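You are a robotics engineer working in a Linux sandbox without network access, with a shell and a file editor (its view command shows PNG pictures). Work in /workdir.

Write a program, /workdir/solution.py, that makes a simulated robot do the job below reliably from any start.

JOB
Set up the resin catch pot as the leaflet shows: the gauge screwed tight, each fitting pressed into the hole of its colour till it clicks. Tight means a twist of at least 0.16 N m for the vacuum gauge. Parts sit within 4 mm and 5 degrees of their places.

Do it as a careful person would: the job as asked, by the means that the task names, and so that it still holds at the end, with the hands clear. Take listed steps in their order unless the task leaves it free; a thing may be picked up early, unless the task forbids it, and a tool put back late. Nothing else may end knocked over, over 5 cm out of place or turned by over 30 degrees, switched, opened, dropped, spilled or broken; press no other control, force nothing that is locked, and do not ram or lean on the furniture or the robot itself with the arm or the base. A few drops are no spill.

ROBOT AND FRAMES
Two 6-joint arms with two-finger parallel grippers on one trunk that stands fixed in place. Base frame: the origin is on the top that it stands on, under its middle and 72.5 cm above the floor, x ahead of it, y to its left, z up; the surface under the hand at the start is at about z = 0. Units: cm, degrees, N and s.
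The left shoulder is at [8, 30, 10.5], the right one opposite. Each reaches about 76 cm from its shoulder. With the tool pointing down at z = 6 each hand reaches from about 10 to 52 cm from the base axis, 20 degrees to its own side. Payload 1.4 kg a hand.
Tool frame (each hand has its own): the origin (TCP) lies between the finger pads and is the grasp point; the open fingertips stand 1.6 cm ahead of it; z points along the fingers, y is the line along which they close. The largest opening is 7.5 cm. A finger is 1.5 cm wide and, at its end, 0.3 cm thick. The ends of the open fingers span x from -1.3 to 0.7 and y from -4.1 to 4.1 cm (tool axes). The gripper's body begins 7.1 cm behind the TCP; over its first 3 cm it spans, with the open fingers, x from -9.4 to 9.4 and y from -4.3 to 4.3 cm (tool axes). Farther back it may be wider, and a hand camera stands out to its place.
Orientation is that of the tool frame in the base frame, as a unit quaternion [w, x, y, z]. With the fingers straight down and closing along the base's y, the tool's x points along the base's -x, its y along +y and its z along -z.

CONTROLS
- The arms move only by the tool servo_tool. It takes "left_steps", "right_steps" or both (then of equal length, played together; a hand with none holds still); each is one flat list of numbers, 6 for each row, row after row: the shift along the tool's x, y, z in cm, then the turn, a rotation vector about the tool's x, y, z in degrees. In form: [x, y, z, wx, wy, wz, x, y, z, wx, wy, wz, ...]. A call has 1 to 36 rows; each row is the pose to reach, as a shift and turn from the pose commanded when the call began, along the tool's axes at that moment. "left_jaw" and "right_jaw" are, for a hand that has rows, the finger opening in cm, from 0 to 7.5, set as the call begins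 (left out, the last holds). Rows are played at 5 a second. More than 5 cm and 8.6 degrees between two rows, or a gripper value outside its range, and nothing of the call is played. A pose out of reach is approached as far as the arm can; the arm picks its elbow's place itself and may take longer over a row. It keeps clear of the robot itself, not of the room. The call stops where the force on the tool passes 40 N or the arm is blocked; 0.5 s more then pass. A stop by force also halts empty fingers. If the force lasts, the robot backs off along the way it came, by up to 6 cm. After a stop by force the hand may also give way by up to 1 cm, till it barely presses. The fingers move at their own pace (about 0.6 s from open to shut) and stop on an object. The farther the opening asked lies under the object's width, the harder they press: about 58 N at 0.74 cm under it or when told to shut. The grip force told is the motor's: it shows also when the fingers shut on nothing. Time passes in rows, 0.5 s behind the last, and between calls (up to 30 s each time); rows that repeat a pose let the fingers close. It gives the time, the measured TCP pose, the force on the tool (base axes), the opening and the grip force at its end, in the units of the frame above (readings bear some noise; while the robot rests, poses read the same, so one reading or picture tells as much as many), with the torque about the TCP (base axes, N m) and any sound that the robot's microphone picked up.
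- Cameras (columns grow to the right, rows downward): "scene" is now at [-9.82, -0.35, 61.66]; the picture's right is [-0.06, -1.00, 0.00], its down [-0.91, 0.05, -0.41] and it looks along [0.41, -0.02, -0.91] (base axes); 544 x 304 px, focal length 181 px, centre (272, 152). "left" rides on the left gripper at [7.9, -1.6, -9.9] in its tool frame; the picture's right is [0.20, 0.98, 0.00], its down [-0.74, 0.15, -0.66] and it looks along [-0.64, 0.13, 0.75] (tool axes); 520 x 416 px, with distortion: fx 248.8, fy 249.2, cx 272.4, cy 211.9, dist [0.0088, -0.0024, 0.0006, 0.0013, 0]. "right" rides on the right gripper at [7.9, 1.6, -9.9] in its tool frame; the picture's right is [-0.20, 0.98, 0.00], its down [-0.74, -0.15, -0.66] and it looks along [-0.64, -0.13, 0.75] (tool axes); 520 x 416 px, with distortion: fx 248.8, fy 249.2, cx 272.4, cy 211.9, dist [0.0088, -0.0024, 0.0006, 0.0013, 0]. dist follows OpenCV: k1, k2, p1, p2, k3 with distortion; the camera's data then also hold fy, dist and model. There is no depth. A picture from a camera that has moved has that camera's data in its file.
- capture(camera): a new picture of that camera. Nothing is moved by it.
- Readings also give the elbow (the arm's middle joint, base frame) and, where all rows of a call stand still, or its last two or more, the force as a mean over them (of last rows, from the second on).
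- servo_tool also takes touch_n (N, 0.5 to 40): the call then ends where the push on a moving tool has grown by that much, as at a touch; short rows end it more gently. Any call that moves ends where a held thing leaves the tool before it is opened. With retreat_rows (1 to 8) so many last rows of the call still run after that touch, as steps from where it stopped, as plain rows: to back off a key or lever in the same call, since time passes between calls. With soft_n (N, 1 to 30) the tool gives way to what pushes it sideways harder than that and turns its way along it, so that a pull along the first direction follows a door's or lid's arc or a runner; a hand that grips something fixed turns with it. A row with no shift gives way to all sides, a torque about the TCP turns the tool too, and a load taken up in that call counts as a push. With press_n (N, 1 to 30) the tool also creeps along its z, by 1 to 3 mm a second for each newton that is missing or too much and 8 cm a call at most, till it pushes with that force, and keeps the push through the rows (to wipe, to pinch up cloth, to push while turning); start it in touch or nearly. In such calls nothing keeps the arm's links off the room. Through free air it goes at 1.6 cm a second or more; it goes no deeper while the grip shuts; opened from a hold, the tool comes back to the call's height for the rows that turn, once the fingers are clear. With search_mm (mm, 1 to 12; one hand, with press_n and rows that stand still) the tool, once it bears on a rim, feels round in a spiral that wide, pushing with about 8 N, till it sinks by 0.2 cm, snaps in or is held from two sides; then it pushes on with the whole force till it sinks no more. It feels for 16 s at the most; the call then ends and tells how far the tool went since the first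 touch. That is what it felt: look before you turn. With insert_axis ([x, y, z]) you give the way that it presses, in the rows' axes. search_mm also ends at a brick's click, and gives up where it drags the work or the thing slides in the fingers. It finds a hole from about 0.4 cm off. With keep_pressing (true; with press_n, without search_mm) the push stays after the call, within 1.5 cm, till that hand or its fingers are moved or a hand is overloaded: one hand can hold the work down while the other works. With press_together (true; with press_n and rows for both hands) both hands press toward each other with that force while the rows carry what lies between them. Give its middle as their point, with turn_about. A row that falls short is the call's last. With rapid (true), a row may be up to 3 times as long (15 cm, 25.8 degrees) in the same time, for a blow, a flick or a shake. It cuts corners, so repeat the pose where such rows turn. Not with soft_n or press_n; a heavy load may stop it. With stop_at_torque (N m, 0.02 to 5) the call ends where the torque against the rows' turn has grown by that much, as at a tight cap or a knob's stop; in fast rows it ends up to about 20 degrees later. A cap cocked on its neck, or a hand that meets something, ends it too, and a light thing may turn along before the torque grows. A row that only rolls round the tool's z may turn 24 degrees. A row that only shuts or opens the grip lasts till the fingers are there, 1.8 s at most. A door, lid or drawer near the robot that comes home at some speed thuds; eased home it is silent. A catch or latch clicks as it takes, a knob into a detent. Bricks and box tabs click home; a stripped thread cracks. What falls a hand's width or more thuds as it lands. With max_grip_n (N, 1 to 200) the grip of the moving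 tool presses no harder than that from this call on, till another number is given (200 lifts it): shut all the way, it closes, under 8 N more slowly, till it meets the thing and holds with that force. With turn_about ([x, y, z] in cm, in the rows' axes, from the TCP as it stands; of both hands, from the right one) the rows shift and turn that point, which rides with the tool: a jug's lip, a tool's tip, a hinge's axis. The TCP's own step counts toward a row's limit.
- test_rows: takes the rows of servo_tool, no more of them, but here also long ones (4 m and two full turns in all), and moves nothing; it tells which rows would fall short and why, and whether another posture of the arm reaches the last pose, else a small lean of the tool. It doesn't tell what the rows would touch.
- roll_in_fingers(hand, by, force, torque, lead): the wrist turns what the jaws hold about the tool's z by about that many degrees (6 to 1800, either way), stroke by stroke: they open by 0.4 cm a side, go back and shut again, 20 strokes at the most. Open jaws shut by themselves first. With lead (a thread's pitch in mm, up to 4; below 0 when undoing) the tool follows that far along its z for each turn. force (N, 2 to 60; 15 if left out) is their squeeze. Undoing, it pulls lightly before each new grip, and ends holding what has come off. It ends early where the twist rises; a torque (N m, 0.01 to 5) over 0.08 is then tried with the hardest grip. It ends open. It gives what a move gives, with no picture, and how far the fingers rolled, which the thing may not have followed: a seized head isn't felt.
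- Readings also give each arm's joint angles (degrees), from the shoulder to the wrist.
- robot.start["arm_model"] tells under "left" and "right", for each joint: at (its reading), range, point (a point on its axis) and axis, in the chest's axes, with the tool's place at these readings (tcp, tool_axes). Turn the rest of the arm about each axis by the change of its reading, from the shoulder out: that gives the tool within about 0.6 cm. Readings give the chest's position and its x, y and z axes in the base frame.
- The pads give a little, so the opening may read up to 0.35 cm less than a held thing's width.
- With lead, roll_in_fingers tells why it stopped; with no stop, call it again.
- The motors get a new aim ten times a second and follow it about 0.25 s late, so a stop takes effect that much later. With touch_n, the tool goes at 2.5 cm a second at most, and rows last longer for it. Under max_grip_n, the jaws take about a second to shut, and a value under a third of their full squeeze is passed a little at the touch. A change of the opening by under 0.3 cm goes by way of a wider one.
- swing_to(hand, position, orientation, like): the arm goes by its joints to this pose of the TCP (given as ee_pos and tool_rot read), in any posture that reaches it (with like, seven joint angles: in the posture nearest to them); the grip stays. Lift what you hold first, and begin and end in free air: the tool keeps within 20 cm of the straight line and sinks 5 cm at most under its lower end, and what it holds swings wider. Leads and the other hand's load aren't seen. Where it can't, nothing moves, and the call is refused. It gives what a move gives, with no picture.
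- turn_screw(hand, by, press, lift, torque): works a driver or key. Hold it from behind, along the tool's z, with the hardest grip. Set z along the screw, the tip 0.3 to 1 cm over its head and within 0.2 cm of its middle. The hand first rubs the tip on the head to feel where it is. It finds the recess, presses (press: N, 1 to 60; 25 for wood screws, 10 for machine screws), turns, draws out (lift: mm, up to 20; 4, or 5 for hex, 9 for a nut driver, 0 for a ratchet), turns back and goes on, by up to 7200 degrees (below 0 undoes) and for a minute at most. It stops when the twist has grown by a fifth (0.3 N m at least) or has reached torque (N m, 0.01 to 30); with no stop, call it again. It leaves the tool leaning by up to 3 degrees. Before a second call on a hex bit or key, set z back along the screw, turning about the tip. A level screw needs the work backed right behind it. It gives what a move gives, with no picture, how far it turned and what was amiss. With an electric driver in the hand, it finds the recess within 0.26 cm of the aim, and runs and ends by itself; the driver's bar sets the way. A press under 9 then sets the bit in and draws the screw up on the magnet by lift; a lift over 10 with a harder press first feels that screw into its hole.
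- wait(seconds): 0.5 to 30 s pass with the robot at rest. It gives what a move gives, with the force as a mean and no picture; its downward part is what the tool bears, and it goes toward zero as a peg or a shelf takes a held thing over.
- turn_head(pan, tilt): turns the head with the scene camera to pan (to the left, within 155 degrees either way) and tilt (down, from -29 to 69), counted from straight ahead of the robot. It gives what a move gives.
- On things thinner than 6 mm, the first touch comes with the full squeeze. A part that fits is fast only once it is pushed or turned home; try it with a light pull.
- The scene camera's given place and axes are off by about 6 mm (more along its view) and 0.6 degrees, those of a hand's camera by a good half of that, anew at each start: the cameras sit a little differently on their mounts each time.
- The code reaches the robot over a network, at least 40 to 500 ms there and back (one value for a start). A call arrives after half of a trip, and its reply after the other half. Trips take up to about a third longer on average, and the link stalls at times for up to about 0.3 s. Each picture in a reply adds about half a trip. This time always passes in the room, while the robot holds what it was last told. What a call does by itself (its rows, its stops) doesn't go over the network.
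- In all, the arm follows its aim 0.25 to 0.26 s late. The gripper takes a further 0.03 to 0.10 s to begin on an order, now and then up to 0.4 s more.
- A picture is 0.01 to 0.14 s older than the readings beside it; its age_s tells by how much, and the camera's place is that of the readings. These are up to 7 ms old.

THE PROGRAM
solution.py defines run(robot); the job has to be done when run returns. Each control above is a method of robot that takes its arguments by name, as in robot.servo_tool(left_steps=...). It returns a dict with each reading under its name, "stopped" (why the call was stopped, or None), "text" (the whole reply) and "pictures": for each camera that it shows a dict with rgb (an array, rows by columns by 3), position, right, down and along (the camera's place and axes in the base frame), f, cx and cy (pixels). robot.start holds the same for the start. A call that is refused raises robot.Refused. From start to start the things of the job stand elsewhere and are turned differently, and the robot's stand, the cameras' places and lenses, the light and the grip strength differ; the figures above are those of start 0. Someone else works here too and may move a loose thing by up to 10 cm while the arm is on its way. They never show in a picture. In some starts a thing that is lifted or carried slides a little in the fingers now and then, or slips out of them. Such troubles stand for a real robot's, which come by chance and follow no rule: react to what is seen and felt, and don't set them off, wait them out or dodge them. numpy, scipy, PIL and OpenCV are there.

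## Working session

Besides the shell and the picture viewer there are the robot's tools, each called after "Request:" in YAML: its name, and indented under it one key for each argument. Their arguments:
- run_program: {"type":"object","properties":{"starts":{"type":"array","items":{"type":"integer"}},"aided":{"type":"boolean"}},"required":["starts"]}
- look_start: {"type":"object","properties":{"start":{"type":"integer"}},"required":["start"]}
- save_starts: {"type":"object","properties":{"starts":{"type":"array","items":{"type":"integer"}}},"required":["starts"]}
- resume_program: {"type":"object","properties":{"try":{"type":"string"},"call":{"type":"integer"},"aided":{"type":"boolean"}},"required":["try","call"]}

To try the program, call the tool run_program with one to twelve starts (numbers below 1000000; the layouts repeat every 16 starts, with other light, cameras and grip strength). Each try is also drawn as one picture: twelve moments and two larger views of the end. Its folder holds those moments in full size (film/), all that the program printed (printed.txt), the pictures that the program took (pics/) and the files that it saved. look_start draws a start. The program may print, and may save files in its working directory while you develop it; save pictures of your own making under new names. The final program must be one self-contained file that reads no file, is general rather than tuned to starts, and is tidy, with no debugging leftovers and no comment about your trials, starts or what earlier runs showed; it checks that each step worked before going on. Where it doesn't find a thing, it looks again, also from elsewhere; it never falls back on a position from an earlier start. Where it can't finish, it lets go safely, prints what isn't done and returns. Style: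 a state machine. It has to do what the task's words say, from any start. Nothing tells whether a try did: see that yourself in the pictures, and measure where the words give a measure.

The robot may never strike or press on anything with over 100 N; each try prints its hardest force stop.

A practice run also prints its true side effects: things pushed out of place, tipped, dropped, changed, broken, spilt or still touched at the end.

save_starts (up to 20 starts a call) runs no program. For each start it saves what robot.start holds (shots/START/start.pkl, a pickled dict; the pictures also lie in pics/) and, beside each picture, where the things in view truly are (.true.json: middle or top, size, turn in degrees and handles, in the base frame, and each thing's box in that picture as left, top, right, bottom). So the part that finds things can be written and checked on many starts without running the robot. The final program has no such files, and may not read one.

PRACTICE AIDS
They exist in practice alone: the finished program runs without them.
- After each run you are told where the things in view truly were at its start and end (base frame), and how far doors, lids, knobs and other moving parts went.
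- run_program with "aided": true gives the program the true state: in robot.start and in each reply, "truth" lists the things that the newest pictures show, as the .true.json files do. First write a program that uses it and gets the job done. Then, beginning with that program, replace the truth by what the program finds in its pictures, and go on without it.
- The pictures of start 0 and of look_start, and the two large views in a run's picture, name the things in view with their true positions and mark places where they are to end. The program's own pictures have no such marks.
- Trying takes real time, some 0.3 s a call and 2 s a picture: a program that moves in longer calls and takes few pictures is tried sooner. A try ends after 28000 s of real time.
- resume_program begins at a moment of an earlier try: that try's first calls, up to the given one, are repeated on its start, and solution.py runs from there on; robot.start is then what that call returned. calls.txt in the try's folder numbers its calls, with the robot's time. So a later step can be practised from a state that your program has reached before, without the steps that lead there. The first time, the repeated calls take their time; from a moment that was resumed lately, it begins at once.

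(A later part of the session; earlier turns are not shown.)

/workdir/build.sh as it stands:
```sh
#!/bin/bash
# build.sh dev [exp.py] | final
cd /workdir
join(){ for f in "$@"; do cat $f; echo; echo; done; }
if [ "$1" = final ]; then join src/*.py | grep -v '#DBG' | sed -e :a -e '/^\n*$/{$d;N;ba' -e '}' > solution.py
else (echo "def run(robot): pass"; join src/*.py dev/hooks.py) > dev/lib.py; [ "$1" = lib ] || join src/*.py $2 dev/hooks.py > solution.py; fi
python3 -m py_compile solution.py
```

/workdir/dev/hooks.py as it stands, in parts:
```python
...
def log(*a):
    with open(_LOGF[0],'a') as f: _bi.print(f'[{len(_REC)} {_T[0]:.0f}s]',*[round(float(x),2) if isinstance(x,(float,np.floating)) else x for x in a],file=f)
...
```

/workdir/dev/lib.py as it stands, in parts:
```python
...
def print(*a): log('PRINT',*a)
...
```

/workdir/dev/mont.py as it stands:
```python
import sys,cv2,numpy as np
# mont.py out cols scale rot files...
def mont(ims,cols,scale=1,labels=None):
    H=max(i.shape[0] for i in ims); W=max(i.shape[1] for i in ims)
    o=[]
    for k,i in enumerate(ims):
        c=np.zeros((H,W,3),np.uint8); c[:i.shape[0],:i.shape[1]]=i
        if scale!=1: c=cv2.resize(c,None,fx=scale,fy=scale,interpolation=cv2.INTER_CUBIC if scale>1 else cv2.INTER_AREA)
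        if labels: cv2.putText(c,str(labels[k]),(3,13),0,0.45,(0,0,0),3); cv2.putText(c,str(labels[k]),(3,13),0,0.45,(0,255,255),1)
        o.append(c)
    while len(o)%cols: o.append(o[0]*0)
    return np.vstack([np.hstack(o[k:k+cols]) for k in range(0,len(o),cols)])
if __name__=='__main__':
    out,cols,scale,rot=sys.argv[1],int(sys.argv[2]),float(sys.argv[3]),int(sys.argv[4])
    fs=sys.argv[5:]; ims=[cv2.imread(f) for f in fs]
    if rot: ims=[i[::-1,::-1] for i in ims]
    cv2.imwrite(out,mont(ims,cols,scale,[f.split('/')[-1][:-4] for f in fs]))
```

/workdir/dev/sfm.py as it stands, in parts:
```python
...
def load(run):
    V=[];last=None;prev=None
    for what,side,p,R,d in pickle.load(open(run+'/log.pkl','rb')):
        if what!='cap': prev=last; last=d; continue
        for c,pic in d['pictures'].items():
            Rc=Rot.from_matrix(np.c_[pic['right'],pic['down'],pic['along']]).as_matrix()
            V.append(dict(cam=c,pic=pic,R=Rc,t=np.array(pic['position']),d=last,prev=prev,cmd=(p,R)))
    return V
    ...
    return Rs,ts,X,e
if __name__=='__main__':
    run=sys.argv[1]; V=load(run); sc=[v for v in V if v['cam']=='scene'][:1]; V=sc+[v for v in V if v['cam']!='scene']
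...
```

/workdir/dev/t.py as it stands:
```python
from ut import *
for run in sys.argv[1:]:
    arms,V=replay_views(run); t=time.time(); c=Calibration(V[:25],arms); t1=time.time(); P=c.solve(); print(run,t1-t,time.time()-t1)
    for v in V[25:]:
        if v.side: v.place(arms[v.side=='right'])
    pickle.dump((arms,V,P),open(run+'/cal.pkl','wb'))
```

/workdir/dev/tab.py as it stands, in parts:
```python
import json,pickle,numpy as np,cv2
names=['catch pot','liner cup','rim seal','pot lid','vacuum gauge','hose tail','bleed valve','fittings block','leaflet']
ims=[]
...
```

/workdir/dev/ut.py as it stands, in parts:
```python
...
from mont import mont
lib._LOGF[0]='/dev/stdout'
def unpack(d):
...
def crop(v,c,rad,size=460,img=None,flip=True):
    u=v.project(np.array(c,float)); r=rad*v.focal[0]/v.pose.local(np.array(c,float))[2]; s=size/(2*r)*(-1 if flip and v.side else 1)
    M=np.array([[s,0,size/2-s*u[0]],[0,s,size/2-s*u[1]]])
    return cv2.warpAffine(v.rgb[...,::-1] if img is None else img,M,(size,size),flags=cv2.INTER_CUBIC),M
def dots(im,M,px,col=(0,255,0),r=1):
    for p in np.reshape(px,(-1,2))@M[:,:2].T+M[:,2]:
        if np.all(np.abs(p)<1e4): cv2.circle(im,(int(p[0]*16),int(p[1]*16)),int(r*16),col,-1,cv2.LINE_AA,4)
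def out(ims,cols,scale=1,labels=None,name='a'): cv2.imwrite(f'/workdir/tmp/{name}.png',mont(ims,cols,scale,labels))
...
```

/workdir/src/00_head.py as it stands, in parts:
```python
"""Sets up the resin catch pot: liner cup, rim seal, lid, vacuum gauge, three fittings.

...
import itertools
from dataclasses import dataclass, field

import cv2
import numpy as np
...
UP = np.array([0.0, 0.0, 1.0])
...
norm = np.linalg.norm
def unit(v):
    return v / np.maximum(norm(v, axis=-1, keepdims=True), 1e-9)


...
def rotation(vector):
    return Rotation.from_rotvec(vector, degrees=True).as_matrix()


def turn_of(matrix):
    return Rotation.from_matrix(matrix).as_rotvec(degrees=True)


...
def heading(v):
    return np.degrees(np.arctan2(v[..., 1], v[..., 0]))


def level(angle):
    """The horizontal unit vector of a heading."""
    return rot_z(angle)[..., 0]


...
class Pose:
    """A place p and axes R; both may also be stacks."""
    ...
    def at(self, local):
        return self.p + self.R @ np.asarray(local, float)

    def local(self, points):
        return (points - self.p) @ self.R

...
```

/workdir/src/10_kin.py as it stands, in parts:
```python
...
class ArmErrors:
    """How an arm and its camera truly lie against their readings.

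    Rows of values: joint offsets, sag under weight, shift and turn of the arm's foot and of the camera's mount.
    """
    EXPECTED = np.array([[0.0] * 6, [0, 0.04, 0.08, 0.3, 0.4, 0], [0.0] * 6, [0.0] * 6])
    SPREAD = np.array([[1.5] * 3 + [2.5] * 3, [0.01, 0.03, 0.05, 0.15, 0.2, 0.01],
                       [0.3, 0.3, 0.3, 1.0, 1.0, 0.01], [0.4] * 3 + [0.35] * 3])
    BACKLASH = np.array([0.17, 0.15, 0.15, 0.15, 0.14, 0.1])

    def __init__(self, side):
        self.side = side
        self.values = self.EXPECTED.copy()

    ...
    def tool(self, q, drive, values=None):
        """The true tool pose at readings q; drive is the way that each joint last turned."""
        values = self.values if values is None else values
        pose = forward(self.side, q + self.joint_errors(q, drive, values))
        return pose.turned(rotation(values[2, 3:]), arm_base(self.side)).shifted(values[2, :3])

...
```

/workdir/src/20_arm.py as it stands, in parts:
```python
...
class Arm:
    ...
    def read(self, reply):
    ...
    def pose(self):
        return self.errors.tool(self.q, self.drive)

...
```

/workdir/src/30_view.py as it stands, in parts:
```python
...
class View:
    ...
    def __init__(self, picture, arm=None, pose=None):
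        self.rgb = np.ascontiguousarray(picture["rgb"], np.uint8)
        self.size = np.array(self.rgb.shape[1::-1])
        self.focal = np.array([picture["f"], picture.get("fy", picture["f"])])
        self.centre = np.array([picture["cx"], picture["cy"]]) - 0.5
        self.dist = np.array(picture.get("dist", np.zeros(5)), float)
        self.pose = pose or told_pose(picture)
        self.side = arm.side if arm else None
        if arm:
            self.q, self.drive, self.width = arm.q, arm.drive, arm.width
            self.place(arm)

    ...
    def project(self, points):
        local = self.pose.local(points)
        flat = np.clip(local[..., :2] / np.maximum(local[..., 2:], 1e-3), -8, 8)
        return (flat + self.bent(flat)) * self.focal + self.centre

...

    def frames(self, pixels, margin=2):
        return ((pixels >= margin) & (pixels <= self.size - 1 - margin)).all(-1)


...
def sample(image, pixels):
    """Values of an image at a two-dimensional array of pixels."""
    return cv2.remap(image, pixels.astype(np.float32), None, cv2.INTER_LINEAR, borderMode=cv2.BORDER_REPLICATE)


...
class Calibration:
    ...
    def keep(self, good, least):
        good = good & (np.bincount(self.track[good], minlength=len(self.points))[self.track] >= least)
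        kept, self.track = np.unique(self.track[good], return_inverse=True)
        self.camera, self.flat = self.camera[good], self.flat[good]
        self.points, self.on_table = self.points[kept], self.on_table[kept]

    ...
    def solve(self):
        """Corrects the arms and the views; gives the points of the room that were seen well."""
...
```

```bash
cd /workdir/dev; python3 t.py ../runs/006_start0 ../runs/005*
```

```text
../runs/006_start0 10.513702630996704 1.5141797065734863
../runs/005_start1002 9.876443862915039 1.294745683670044
../runs/005_start5007 7.510827541351318 1.3582603931427002
../runs/005_start9 10.786633253097534 1.319406509399414
.12 -0.31  0.31 -0.38  0.03]
 [ 0.06 -0.05 -0.54  0.33 -0.27  4.05  0.    0.03  0.08  0.29  0.41  0.    0.06  0.26 -0.06 -0.05 -0.47  0.    0.02  0.2   0.45  0.37  0.4  -0.11]]
[0 0s] calibration (1085, array([-0.03, -0.  ,  0.05]), array([0.42, 0.41, 0.56, 0.62, 0.72, 0.78]), 97, 7711) 
 [[ 2.03 -0.44  0.29  4.91 -1.7   2.05  0.    0.02  0.1   0.33  0.42  0.    0.34  0.24 -0.29 -0.   -0.59  0.   -0.13 -0.04 -0.56 -0.21 -0.12 -0.03]
 [ 1.68 -0.03  0.41 -0.84 -0.82 -2.46  0.    0.03  0.07  0.27  0.47  0.   -0.35 -0.15  0.03 -0.17 -1.04  0.    0.42  0.13  0.19 -0.01 -0.42  0.04]]
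[0 0s] calibration (834, array([-0.04,  0.  ,  0.11]), array([0.47, 0.54, 0.38, 0.54, 0.42, 0.66]), 60, 7572) 
 [[-0.51 -0.05 -0.58  0.35  2.44  1.3   0.    0.03  0.08  0.31  0.49  0.   -0.02 -0.13 -0.05  0.01 -0.66 -0.   -0.06  0.31 -0.04  0.27  0.02 -0.08]
 [ 0.09  0.12 -0.22 -0.3   0.73  1.41  0.    0.03  0.07  0.26  0.49  0.    0.02  0.05  0.02 -0.09 -0.78  0.    0.62  0.41 -0.92  0.18 -0.18 -0.08]]
[0 0s] calibration (830, array([-0.04,  0.01,  3.34]), array([0.54, 0.43, 0.33, 0.65, 0.58, 0.7 ]), 138, 8886) 
 [[-0.74 -0.27 -0.72 -3.59  0.99 -3.07  0.    0.03  0.08  0.22  0.41  0.   -0.19 -0.04  0.05  0.05 -0.54 -0.   -0.12  0.56  0.13  0.09  0.29 -0.03]
 [-1.48 -0.04  0.09 -2.89  2.84  1.09  0.    0.03  0.07  0.23  0.45  0.    0.01  0.03  0.   -0.33 -1.07 -0.    0.87 -0.21 -0.22 -0.4  -0.11  0.03]]
```

```bash
cd /workdir; sed -i 's/EXPECTED = np.array(\[\[0.0\] \* 6, \[0, 0.04, 0.08, 0.3, 0.4, 0\], \[0.0\] \* 6,/EXPECTED = np.array([[0.0] * 6, [0, 0.03, 0.08, 0.3, 0.45, 0], [0, 0, 0, 0, -0.5, 0],/' src/10_kin.py
cd dev; sed -i "s#lib._LOGF\[0\]='/dev/stdout'#lib.log=lambda *a: print(*a)#" ut.py; cat > t.py <<'E'
from ut import *
arms,V,P=pickle.load(open('../runs/006_start0/cal.pkl','rb')); C=V[25:]
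tr=dict(pot=[25.8,16.4,0],cup=[40.8,11.1,0],seal=[19.7,-2.7,0],lid=[40.5,-2.1,0],red=[47.7,-17.2,0],valve=[55.1,-21.6,0],gauge=[34.7,-28.4,0],blue=[13.3,-20.9,0])
def plane(v,o,ex,ey,x0,x1,y0,y1,g,N=420):
    X,Y=np.meshgrid(np.linspace(x0,x1,N),np.linspace(y1,y0,N)); im=cv2.remap(v.rgb[...,::-1],v.project(o+X[...,None]*ex+Y[...,None]*ey).astype(np.float32),None,cv2.INTER_CUBIC)
    im=(255*(im/255.)**.7).astype(np.uint8)
    for x in np.arange(np.ceil(x0/g)*g,x1,g):
        for y in np.arange(np.ceil(y0/g)*g,y1,g):
            u,w=int((x-x0)/(x1-x0)*(N-1)+.5),int((y1-y)/(y1-y0)*(N-1)+.5); cv2.circle(im,(u,w),1,(0,255,0) if x%1==0 and y%1==0 else (255,255,255),-1)
            if x%1==0: cv2.putText(im,'%g'%x,(u-4,N-3),0,.4,(0,255,255))
            if y%1==0: cv2.putText(im,'%g'%y,(0,w+4),0,.4,(0,255,255))
    return im
def side(i,n,r,z0,g=.5):
    o=np.array(tr[n]); ex=unit(np.cross(o-C[i].pose.p,UP)); return plane(C[i],o,ex,UP,-r,r,z0,z0+2*r,g)
def top(i,n,r,z,g=1): return plane(C[i],np.array(tr[n])+z*UP,np.array([0,-1.,0]),np.array([1.,0,0]),-r,r,-r,r,g)
if __name__=='__main__':
  out([side(8,'red',3,-.8),side(10,'valve',2.7,-.8),side(13,'gauge',3.3,-.6),side(7,'lid',3,-1),side(3,'cup',5.5,-1.8),top(6,'lid',8,1.7),top(5,'seal',8,1.4),side(2,'pot',8,-2,1)],4)
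E
python3 t.py
```

```text
(no output)
```

View /workdir/tmp/a.png

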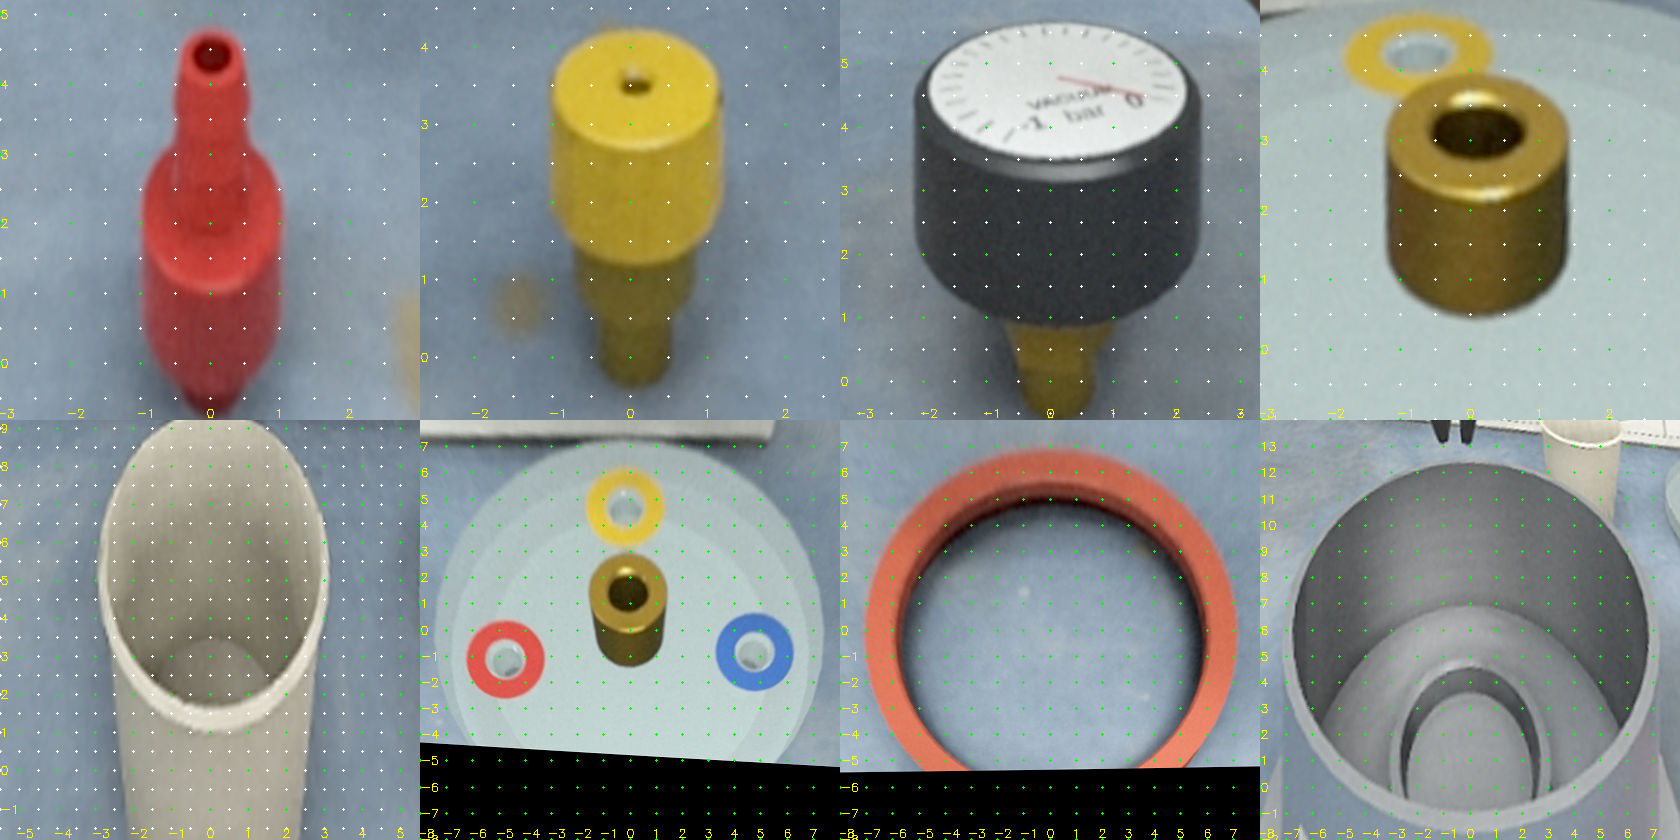

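```bash
cd /workdir/dev; cp t.py planes.py; cat > t.py <<'E'
from planes import *
start,rec=pickle.load(open('../runs/006_start0/rec.pkl','rb'))
L=arms[0]; P=[]
for n,k,d in rec:
    if 'time_s' in d: L.read(d)
    if n=='capture': P.append(L.pose)
H=[(v,p) for v,p in zip(V,P)][-12:]; H=[h for h in H if h[0].side=='right']
def f(i,o,ex):
    v,p=H[i]; return plane(v,p.at(o),p.R@ex,-p.R[:,2],-13,13,-3,23,1,560)
out([f(7,[0,-1.5,0],[1,0,0]),f(6,[0,-1.5,0],[1,0,0]),f(4,[0.5,0,0],[0,1,0])],3)
E
python3 t.py
```

```text
(no output)
```

View /workdir/tmp/a.png

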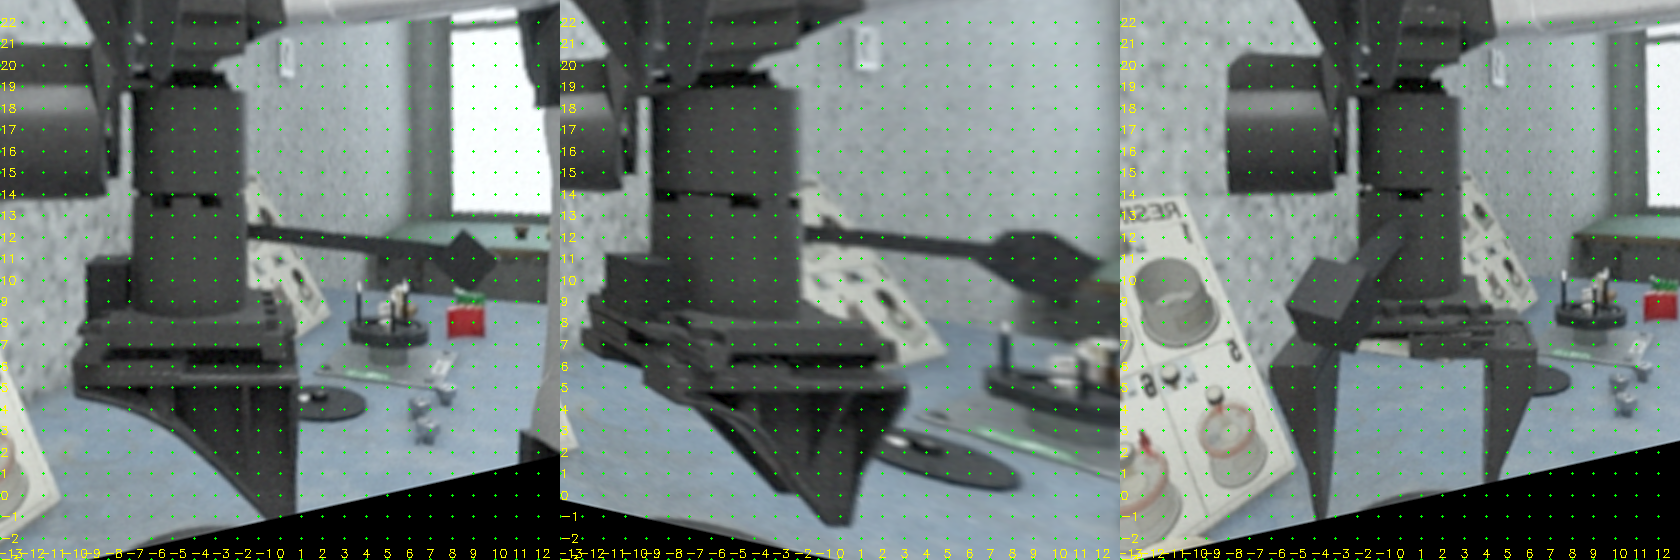

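```bash
cd /workdir
cat > src/40_shapes.py <<'E'
# ---------------------------------------------------------------- the things and how they look

RED, BLUE, YELLOW, WARM, DARK, ANY = range(6)      # colour cues; ANY stands for an edge of any kind


def colour_cues(rgb):
    """Pictures that rise by about one where a thing of that kind stands before the bench, then log colours."""
    rgb = cv2.GaussianBlur(rgb.astype(np.float32), (0, 0), 0.7)
    red, green, blue = np.moveaxis(rgb, -1, 0)
    mean = rgb.mean(-1) + 12
    return [(red - np.maximum(green, blue)) / mean, (blue - (red + green) / 2) / mean * 1.5,
            (np.minimum(red, green) - blue) / mean, (red - blue) / mean * 2, -blue / np.percentile(blue, 70),
            2 * np.log(rgb + 20)]


FINGER_Z = np.array([-6.7, -5.0, -4.0, -3.0, -1.0, 0.0, 1.0, 1.6])
FINGER_BACK = np.array([-9.4, -9.4, -6.7, -5.0, -2.9, -1.8, -0.8, -0.2])
FINGER_THICK = np.array([2.4, 2.2, 1.85, 1.5, 0.95, 0.55, 0.35, 0.25])
FINGER_FRONT = 0.7


def in_gripper(points, width, margin):
    """Which points of the tool frame lie within a margin of the fingers or their rails."""
    x, y, z = points[..., 0], np.abs(points[..., 1]) - width / 2, points[..., 2]
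    finger = ((z < FINGER_Z[-1] + margin) & (x > np.interp(z, FINGER_Z, FINGER_BACK) - 1.4 * margin)
              & (y > -margin) & (y < np.interp(z, FINGER_Z, FINGER_THICK) + margin))
    rails = (z < -5.4 + margin) & (y < max(2.4, 4.5 - width / 2) + margin)
    return (finger | rails) & (x < FINGER_FRONT + margin) & (x > FINGER_BACK[0] - margin) & (z > -12)


class Shape:
    """A round thing: its profile of (radius, height) corners and the edges by which it is seen.

    outline names the cue of its silhouette; a circle is (radius, centre, cue, sign), the sign being
    positive where the cue is higher inside the circle.
    """
    CELL = 0.025

    def __init__(self, profile, outline=None, circles=()):
        self.profile, self.outline, self.circles = np.array(profile, float), outline, circles
        self.radius, self.height = self.profile.max(0)
        corners = np.where(self.profile[:, :1] > 0, self.profile, self.profile - [1, 0]) + [0, 1]
        solid = np.zeros((int((self.height + 2) / self.CELL), int((self.radius + 1) / self.CELL)), np.uint8)
        cv2.fillPoly(solid, [np.round(corners / self.CELL).astype(np.int32)], 1)
        self.field = (ndimage.distance_transform_edt(1 - solid) - ndimage.distance_transform_edt(solid)) * self.CELL

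    def distance(self, local):
        """Signed distance of points of its own frame from its surface."""
        place = np.stack([local[..., 2] + 1, norm(local[..., :2], axis=-1)], -1) / self.CELL
        inside = np.clip(place, 0, np.array(self.field.shape) - 1)
        cell = np.round(inside).astype(int)
        return self.field[cell[..., 0], cell[..., 1]] + norm(place - inside, axis=-1) * self.CELL

    def blocks(self, points, rays):
        """Which rays, from points of its own frame, run into it."""
        reach = np.hypot(2 * self.radius, self.height)
        steps = np.r_[0.1, 0.2, np.arange(0.35, reach, max(0.15, reach / 60))]
        return (self.distance(points[:, None] + rays[:, None] * steps[:, None]) < -0.055).any(1)

    def silhouette(self, eye):
        """Points, tangents and outward normals of its outline, seen from a place in its own frame."""
        sides = np.roll(self.profile, -1, 0) - self.profile
        normals = unit(sides[:, ::-1] * [1, -1])
        found = []
        for corner, side, normal, before in zip(self.profile, sides, normals, np.roll(normals, 1, 0)):
            if corner[0] > 0:
                out, bisector = spokes(corner[0]), unit(normal + before)
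                found.append((corner[0] * out + corner[1] * UP, np.cross(UP, out), bisector[0] * out + bisector[1] * UP))
            cosine = (normal @ corner - normal[1] * eye[2]) / (normal[0] * norm(eye[:2]) + 1e-9)
            if normal[0] > 0.5 and abs(cosine) < 1:
                count = int(norm(side) / (0.16 * np.sqrt(self.radius))) + 1
                along = corner + np.outer((np.arange(count) + 0.5) / count, side)
                for out in level(heading(eye) + np.degrees(np.arccos(cosine)) * np.array([-1, 1])):
                    plane = np.array([out, UP])
                    found.append((along @ plane, np.tile(unit(side) @ plane, (count, 1)), np.tile(normal @ plane, (count, 1))))
        points, tangents, outward = (np.vstack(part) for part in zip(*found))
        rays = unit(eye - points)
        edge = ~self.blocks(points, rays) & ~self.blocks(points, -rays)
        return points[edge], tangents[edge], outward[edge]

    def edges(self, view, pose):
        """What a view should show of it: points (own frame), picture directions in which the cue falls, cues."""
        eye, found = pose.local(view.pose.p), []
        if self.outline is not None:
            points, tangents, outward = self.silhouette(eye)
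            found.append((points, tangents, outward, np.full(len(points), self.outline)))
        for radius, centre, cue, sign in self.circles:
            out = spokes(radius)
            out = out[~self.blocks(centre + radius * out, unit(eye - centre - radius * out))]
            found.append((centre + radius * out, np.cross(UP, out), sign * out, np.full(len(out), cue)))
        points, tangents, outward, cues = (np.concatenate(part) for part in zip(*found))
        world = pose.p + points @ pose.R.T
        pixels = view.project(world)
        normals = unit(view.project(world + 0.02 * tangents @ pose.R.T) - pixels)[:, ::-1] * [1, -1]
        normals *= np.sign((normals * (view.project(world + 0.02 * outward @ pose.R.T) - pixels)).sum(1, keepdims=True))
        seen = view.frames(pixels, 3) & ~view.hides(world, self)
        return points[seen], normals[seen], cues[seen]


def spokes(radius):
    return level(np.linspace(0, 360, int(40 * np.sqrt(radius)), endpoint=False))


POT_FLOOR, POT_RIM = 0.6, 8.5
LID_FACE, BOSS_TOP = 1.6, 3.3
HOLES = {"bleed valve": 4.7 * level(0.0), "red hose tail": 4.7 * level(100.0), "blue hose tail": 4.7 * level(-100.0)}
HOLE_CUES = {"bleed valve": YELLOW, "red hose tail": RED, "blue hose tail": BLUE}
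TAIL_PROFILE = [(0, 0), (0.4, 0), (0.48, 0.1), (0.48, 0.9), (1.0, 0.9), (1.0, 2.2), (0.5, 2.25), (0.52, 3.9), (0.42, 4.5), (0, 4.5)]
SHAPES = {
    "catch pot": Shape([(0, 0), (7.5, 0), (7.5, 0.6), (6.5, 0.6), (6.5, POT_RIM), (6.2, POT_RIM), (6.2, POT_FLOOR),
                        (2.7, POT_FLOOR), (2.7, 1.5), (2.35, 1.5), (2.35, POT_FLOOR), (0, POT_FLOOR)], ANY,
                       [(6.2, POT_RIM * UP, ANY, 1), (6.5, POT_RIM * UP, ANY, 1), (2.35, 1.5 * UP, ANY, 1),
                        (2.35, POT_FLOOR * UP, ANY, 1), (6.2, POT_FLOOR * UP, ANY, 1)]),
    "liner cup": Shape([(0, 0), (2.05, 0), (2.65, 6.35), (2.78, 6.4), (2.78, 6.55), (2.5, 6.6), (0, 6.6)], ANY),
    "rim seal": Shape([(6.7, 0), (7.1, 0), (7.1, 1.4), (5.8, 1.4), (5.8, 0.8), (6.7, 0.8)], RED),
    "pot lid": Shape([(0, 0), (5.6, 0), (5.6, 0.6), (7.4, 0.6), (7.4, LID_FACE), (1.3, LID_FACE), (1.3, BOSS_TOP), (0, BOSS_TOP)], ANY,
                     [(radius, HOLES[name] + LID_FACE * UP, cue, sign)
                      for name, cue in HOLE_CUES.items() for radius, sign in ((1.47, 1), (0.68, -1))]
                     + [(1.3, BOSS_TOP * UP, DARK, 1), (1.3, LID_FACE * UP, DARK, 1), (0.68, BOSS_TOP * UP, ANY, 1)]),
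    "vacuum gauge": Shape([(0, 0), (0.55, 0), (0.55, 1.2), (0.85, 1.2), (0.85, 2.3), (2.2, 2.3), (2.2, 4.6), (2.0, 4.8), (0, 4.8)],
                          DARK, [(1.97, 4.8 * UP, DARK, -1)]),
    "bleed valve": Shape([(0, 0), (0.4, 0), (0.48, 0.1), (0.48, 0.9), (0.8, 0.9), (0.8, 2.1), (1.1, 2.1), (1.1, 3.5), (0, 3.5)], YELLOW),
    "red hose tail": Shape(TAIL_PROFILE, RED),
    "blue hose tail": Shape(TAIL_PROFILE, BLUE),
}


# ---------------------------------------------------------------- fitting a thing's pose to pictures

def nearest_edges(view, pixels, normals, cues, reach):
    """For each pixel the offset, along its normal, of the best edge within reach, and that edge's strength."""
    offsets = np.arange(-reach - 1, reach + 1.1, 0.5)
    line = pixels[:, None] + normals[:, None] * offsets[:, None]
    strength = np.zeros((len(pixels), len(offsets) - 2))
    for cue in np.unique(cues):
        values = sample(view.cues[cue], line[cues == cue])
        fall = values[:, :-2] - values[:, 2:]
        strength[cues == cue] = norm(fall, axis=2) if cue == ANY else np.maximum(fall, 0)
    before, middle, after, offsets = strength[:, :-2], strength[:, 1:-1], strength[:, 2:], offsets[2:-2]
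    peaks = middle * (middle >= before) * (middle > after)
    best = np.arange(len(pixels)), (peaks / (peaks + 0.25) * np.exp(-0.6 * (offsets / reach) ** 2)).argmax(1)
    fine = 0.25 * (after - before)[best] / np.maximum((2 * middle - before - after)[best], 1e-6)
    return offsets[best[1]] + np.clip(fine, -0.25, 0.25), peaks[best]


def firmness(shift, turn, axes=np.eye(3)):
    """The weight of a prior pose that is good to these spreads (cm, degrees) along some axes."""
    matrix = np.zeros((6, 6))
    matrix[:3, :3] = axes @ np.diag(np.broadcast_to(shift, 3) ** -2.0) @ axes.T
    matrix[3:, 3:] = axes @ np.diag(np.broadcast_to(turn, 3) ** -2.0) @ axes.T
    return matrix


STANDING = firmness((2, 2, 0.08), (0.3, 0.3, 15))


def fit_pose(shape, views, prior, weight=STANDING, reach=0.6, start=None):
    """Moves a thing till its edges lie on those of the views; gives the pose and the share of edges found.

    The first view is the reference: the others may be off by a small shift.
    """
    pose, slips, share = start or prior, np.zeros((len(views), 2)), 0.0
    for stage, part in enumerate((1.0, 1.0, 0.6, 0.4, 0.25, 0.15, 0.0, 0.0)):
        if stage % 3 == 0:
            edges = [shape.edges(view, pose) for view in views]
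        size = 6 + 2 * len(views)
        matrix, pull, hits = np.zeros((size, size)), np.zeros(size), []
        matrix[:6, :6], pull[:6] = weight, weight @ np.r_[prior.p - pose.p, turn_of(prior.R @ pose.R.T)]
        for index, (view, (points, normals, cues)) in enumerate(zip(views, edges)):
            scale, own = view.focal[0] / norm(pose.at(shape.height / 2 * UP) - view.pose.p), slice(6 + 2 * index, 8 + 2 * index)
            matrix[own, own] = np.eye(2) / (0.3 + 0.07 * scale if index else 0.01) ** 2
            pull[own] = -matrix[own, own] @ slips[index]
            if len(points) < 8:
                continue
            levers = points @ pose.R.T
            pixels = view.project(pose.p + levers)
            by_shift = np.column_stack([(normals * (view.project(pose.p + levers + nudge) - pixels)).sum(1) / 0.01
                                        for nudge in 0.01 * np.eye(3)])
            slope = np.zeros((len(points), size))
            slope[:, :3], slope[:, 3:6], slope[:, own] = by_shift, np.radians(np.cross(levers, by_shift)), normals
            span = max(2.0, np.round(reach * part * scale))
            miss, strength = nearest_edges(view, pixels + slips[index], normals, cues, span)
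            trust = min(1.0, scale / 12) * strength / (strength + 0.08) / (1 + (miss / (0.3 * span)) ** 2) / 0.6 ** 2
            matrix += slope.T @ (trust[:, None] * slope)
            pull += slope.T @ (trust * miss)
            hits.append((scale * (np.minimum(strength / 0.08, 1) / (1 + (miss / 1.0) ** 4)).sum(), scale * max(len(points), 30)))
        step = np.linalg.solve(matrix, pull)
        pose, slips = Pose(pose.p + step[:3], rotation(step[3:6]) @ pose.R), slips + step[6:].reshape(-1, 2)
        share = np.divide(*np.sum(hits, 0)) if hits else 0.0
    return pose, share
E
python3 - <<'E'
s=open('/workdir/src/30_view.py').read()
s=s.replace('''        self.side = arm.side if arm else None
''','''        self.side = arm.side if arm else None
        self.screens = []                                # (shape, pose) of things that may hide others
''')
s=s.replace('''    def frames(self''','''    @cached_property
    def cues(self):
        return colour_cues(self.rgb)

    def hides(self, points, own=None):
        """Which points lie behind the camera's own gripper or behind another thing."""
        hidden = np.zeros(len(points), bool)
        far = norm(points - self.pose.p, axis=1, keepdims=True)
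        rays = (points - self.pose.p) / far
        if self.side:
            steps = np.arange(6.5, 20, 0.3)
            inside = in_gripper(self.tool.local(self.pose.p + rays[:, None] * steps[:, None]), self.width, 0.12)
            hidden |= (inside & (steps < far + 0.3)).any(1)
            if own is not None and own.outline in (DARK, ANY):
                hidden |= inside.any(1) & ~np.isin(np.arange(len(points)), [])
        for shape, pose in self.screens:
            if shape is not own:
                steps = np.minimum(np.arange(0.2, 14, 0.3), far)
                hidden |= (shape.distance(pose.local(points[:, None] - rays[:, None] * steps[..., None])) < 0.05).any(1)
        return hidden

    def frames(self''')
s=s.replace('''            if own is not None and own.outline in (DARK, ANY):
                hidden |= inside.any(1) & ~np.isin(np.arange(len(points)), [])
''','')
open('/workdir/src/30_view.py','w').write(s)
s=open('/workdir/src/00_head.py').read()
s=s.replace("from dataclasses import dataclass, field\n","from dataclasses import dataclass, field\nfrom functools import cached_property\n")
open('/workdir/src/00_head.py','w').write(s)
E
./build.sh lib; cd dev; cat >> ut.py <<'E'
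def show(v,shape,pose,size=300,zoom=1.15):
    im,M=crop(v,pose.at(shape.height/2*UP),zoom*np.hypot(shape.radius,shape.height/2),size)
    p,n,c=shape.edges(v,pose); dots(im,M,v.project(pose.p+p@pose.R.T),r=.6); return im
E
cat > t.py <<'E'
from planes import *
for v in V: v.screens=[]
S=[('catch pot','pot',[0,1,2]),('liner cup','cup',[3,1]),('rim seal','seal',[4,5]),('pot lid','lid',[6,7]),('red hose tail','red',[8,7]),('bleed valve','valve',[9,10]),('vacuum gauge','gauge',[11,12,13]),('blue hose tail','blue',[14,15])]
if __name__=='__main__':
  ims=[]
  for n,k,idx in S:
    for i in idx:
        t=time.time(); p,s=fit_pose(SHAPES[n],[C[i]],Pose(np.array(tr[k]),np.eye(3))); print(n,i,p.p-tr[k],turn_of(p.R),round(s,2),round(time.time()-t,3)); ims.append(show(C[i],SHAPES[n],p))
  out(ims,6)
E
cp t.py t3.py; python3 t.py
```

```text
catch pot 0 [-0.17 -0.05 -0.01] [0.09 0.44 5.3 ] 0.57 0.075
catch pot 1 [-0.07 -0.04 -0.23] [ -0.35   0.03 -12.83] 0.53 0.061
catch pot 2 [ 0.74  0.16 -0.65] [ 0.35 -0.61  9.61] 0.56 0.061
liner cup 3 [-0.25 -0.07  0.15] [-0.62  0.76 -7.15] 0.73 0.029
liner cup 1 [-0.04  0.31  0.05] [  0.02   0.01 -18.55] 0.67 0.017
rim seal 4 [-0.11 -0.01 -0.  ] [-0.09  0.05 -4.11] 0.48 0.039
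rim seal 5 [-0.06 -0.03 -0.1 ] [ 0.06  0.16 -3.97] 0.62 0.04
pot lid 6 [-0.19  0.01  0.14] [ 0.2  -0.39  1.94] 0.57 0.048
pot lid 7 [-0.16 -0.06  0.1 ] [-0.24 -0.37  1.53] 0.54 0.047
red hose tail 8 [-0.02 -0.02 -0.08] [  0.01  -0.05 -16.32] 0.72 0.026
red hose tail 7 [ 0.29 -0.49 -0.11] [-0.03 -0.04 18.61] 0.67 0.012
bleed valve 9 [ 0.03 -0.02  0.03] [-0.03  0.04  0.75] 0.86 0.026
bleed valve 10 [-0.05 -0.05  0.07] [0.17 0.02 0.19] 0.85 0.026
vacuum gauge 11 [ 0.06 -0.15 -0.04] [-0.29 -0.59  1.05] 0.81 0.032
vacuum gauge 12 [ 0.06 -0.16 -0.07] [-0.16 -0.15 -0.66] 0.44 0.033
vacuum gauge 13 [-0.08 -0.11  0.03] [-0.01  0.02  1.64] 0.62 0.032
blue hose tail 14 [-0.12 -0.08  0.  ] [ 0.09 -0.13  9.23] 0.92 0.029
blue hose tail 15 [-0.   -0.09 -0.05] [-0.04 -0.36 -0.91] 0.92 0.029
```

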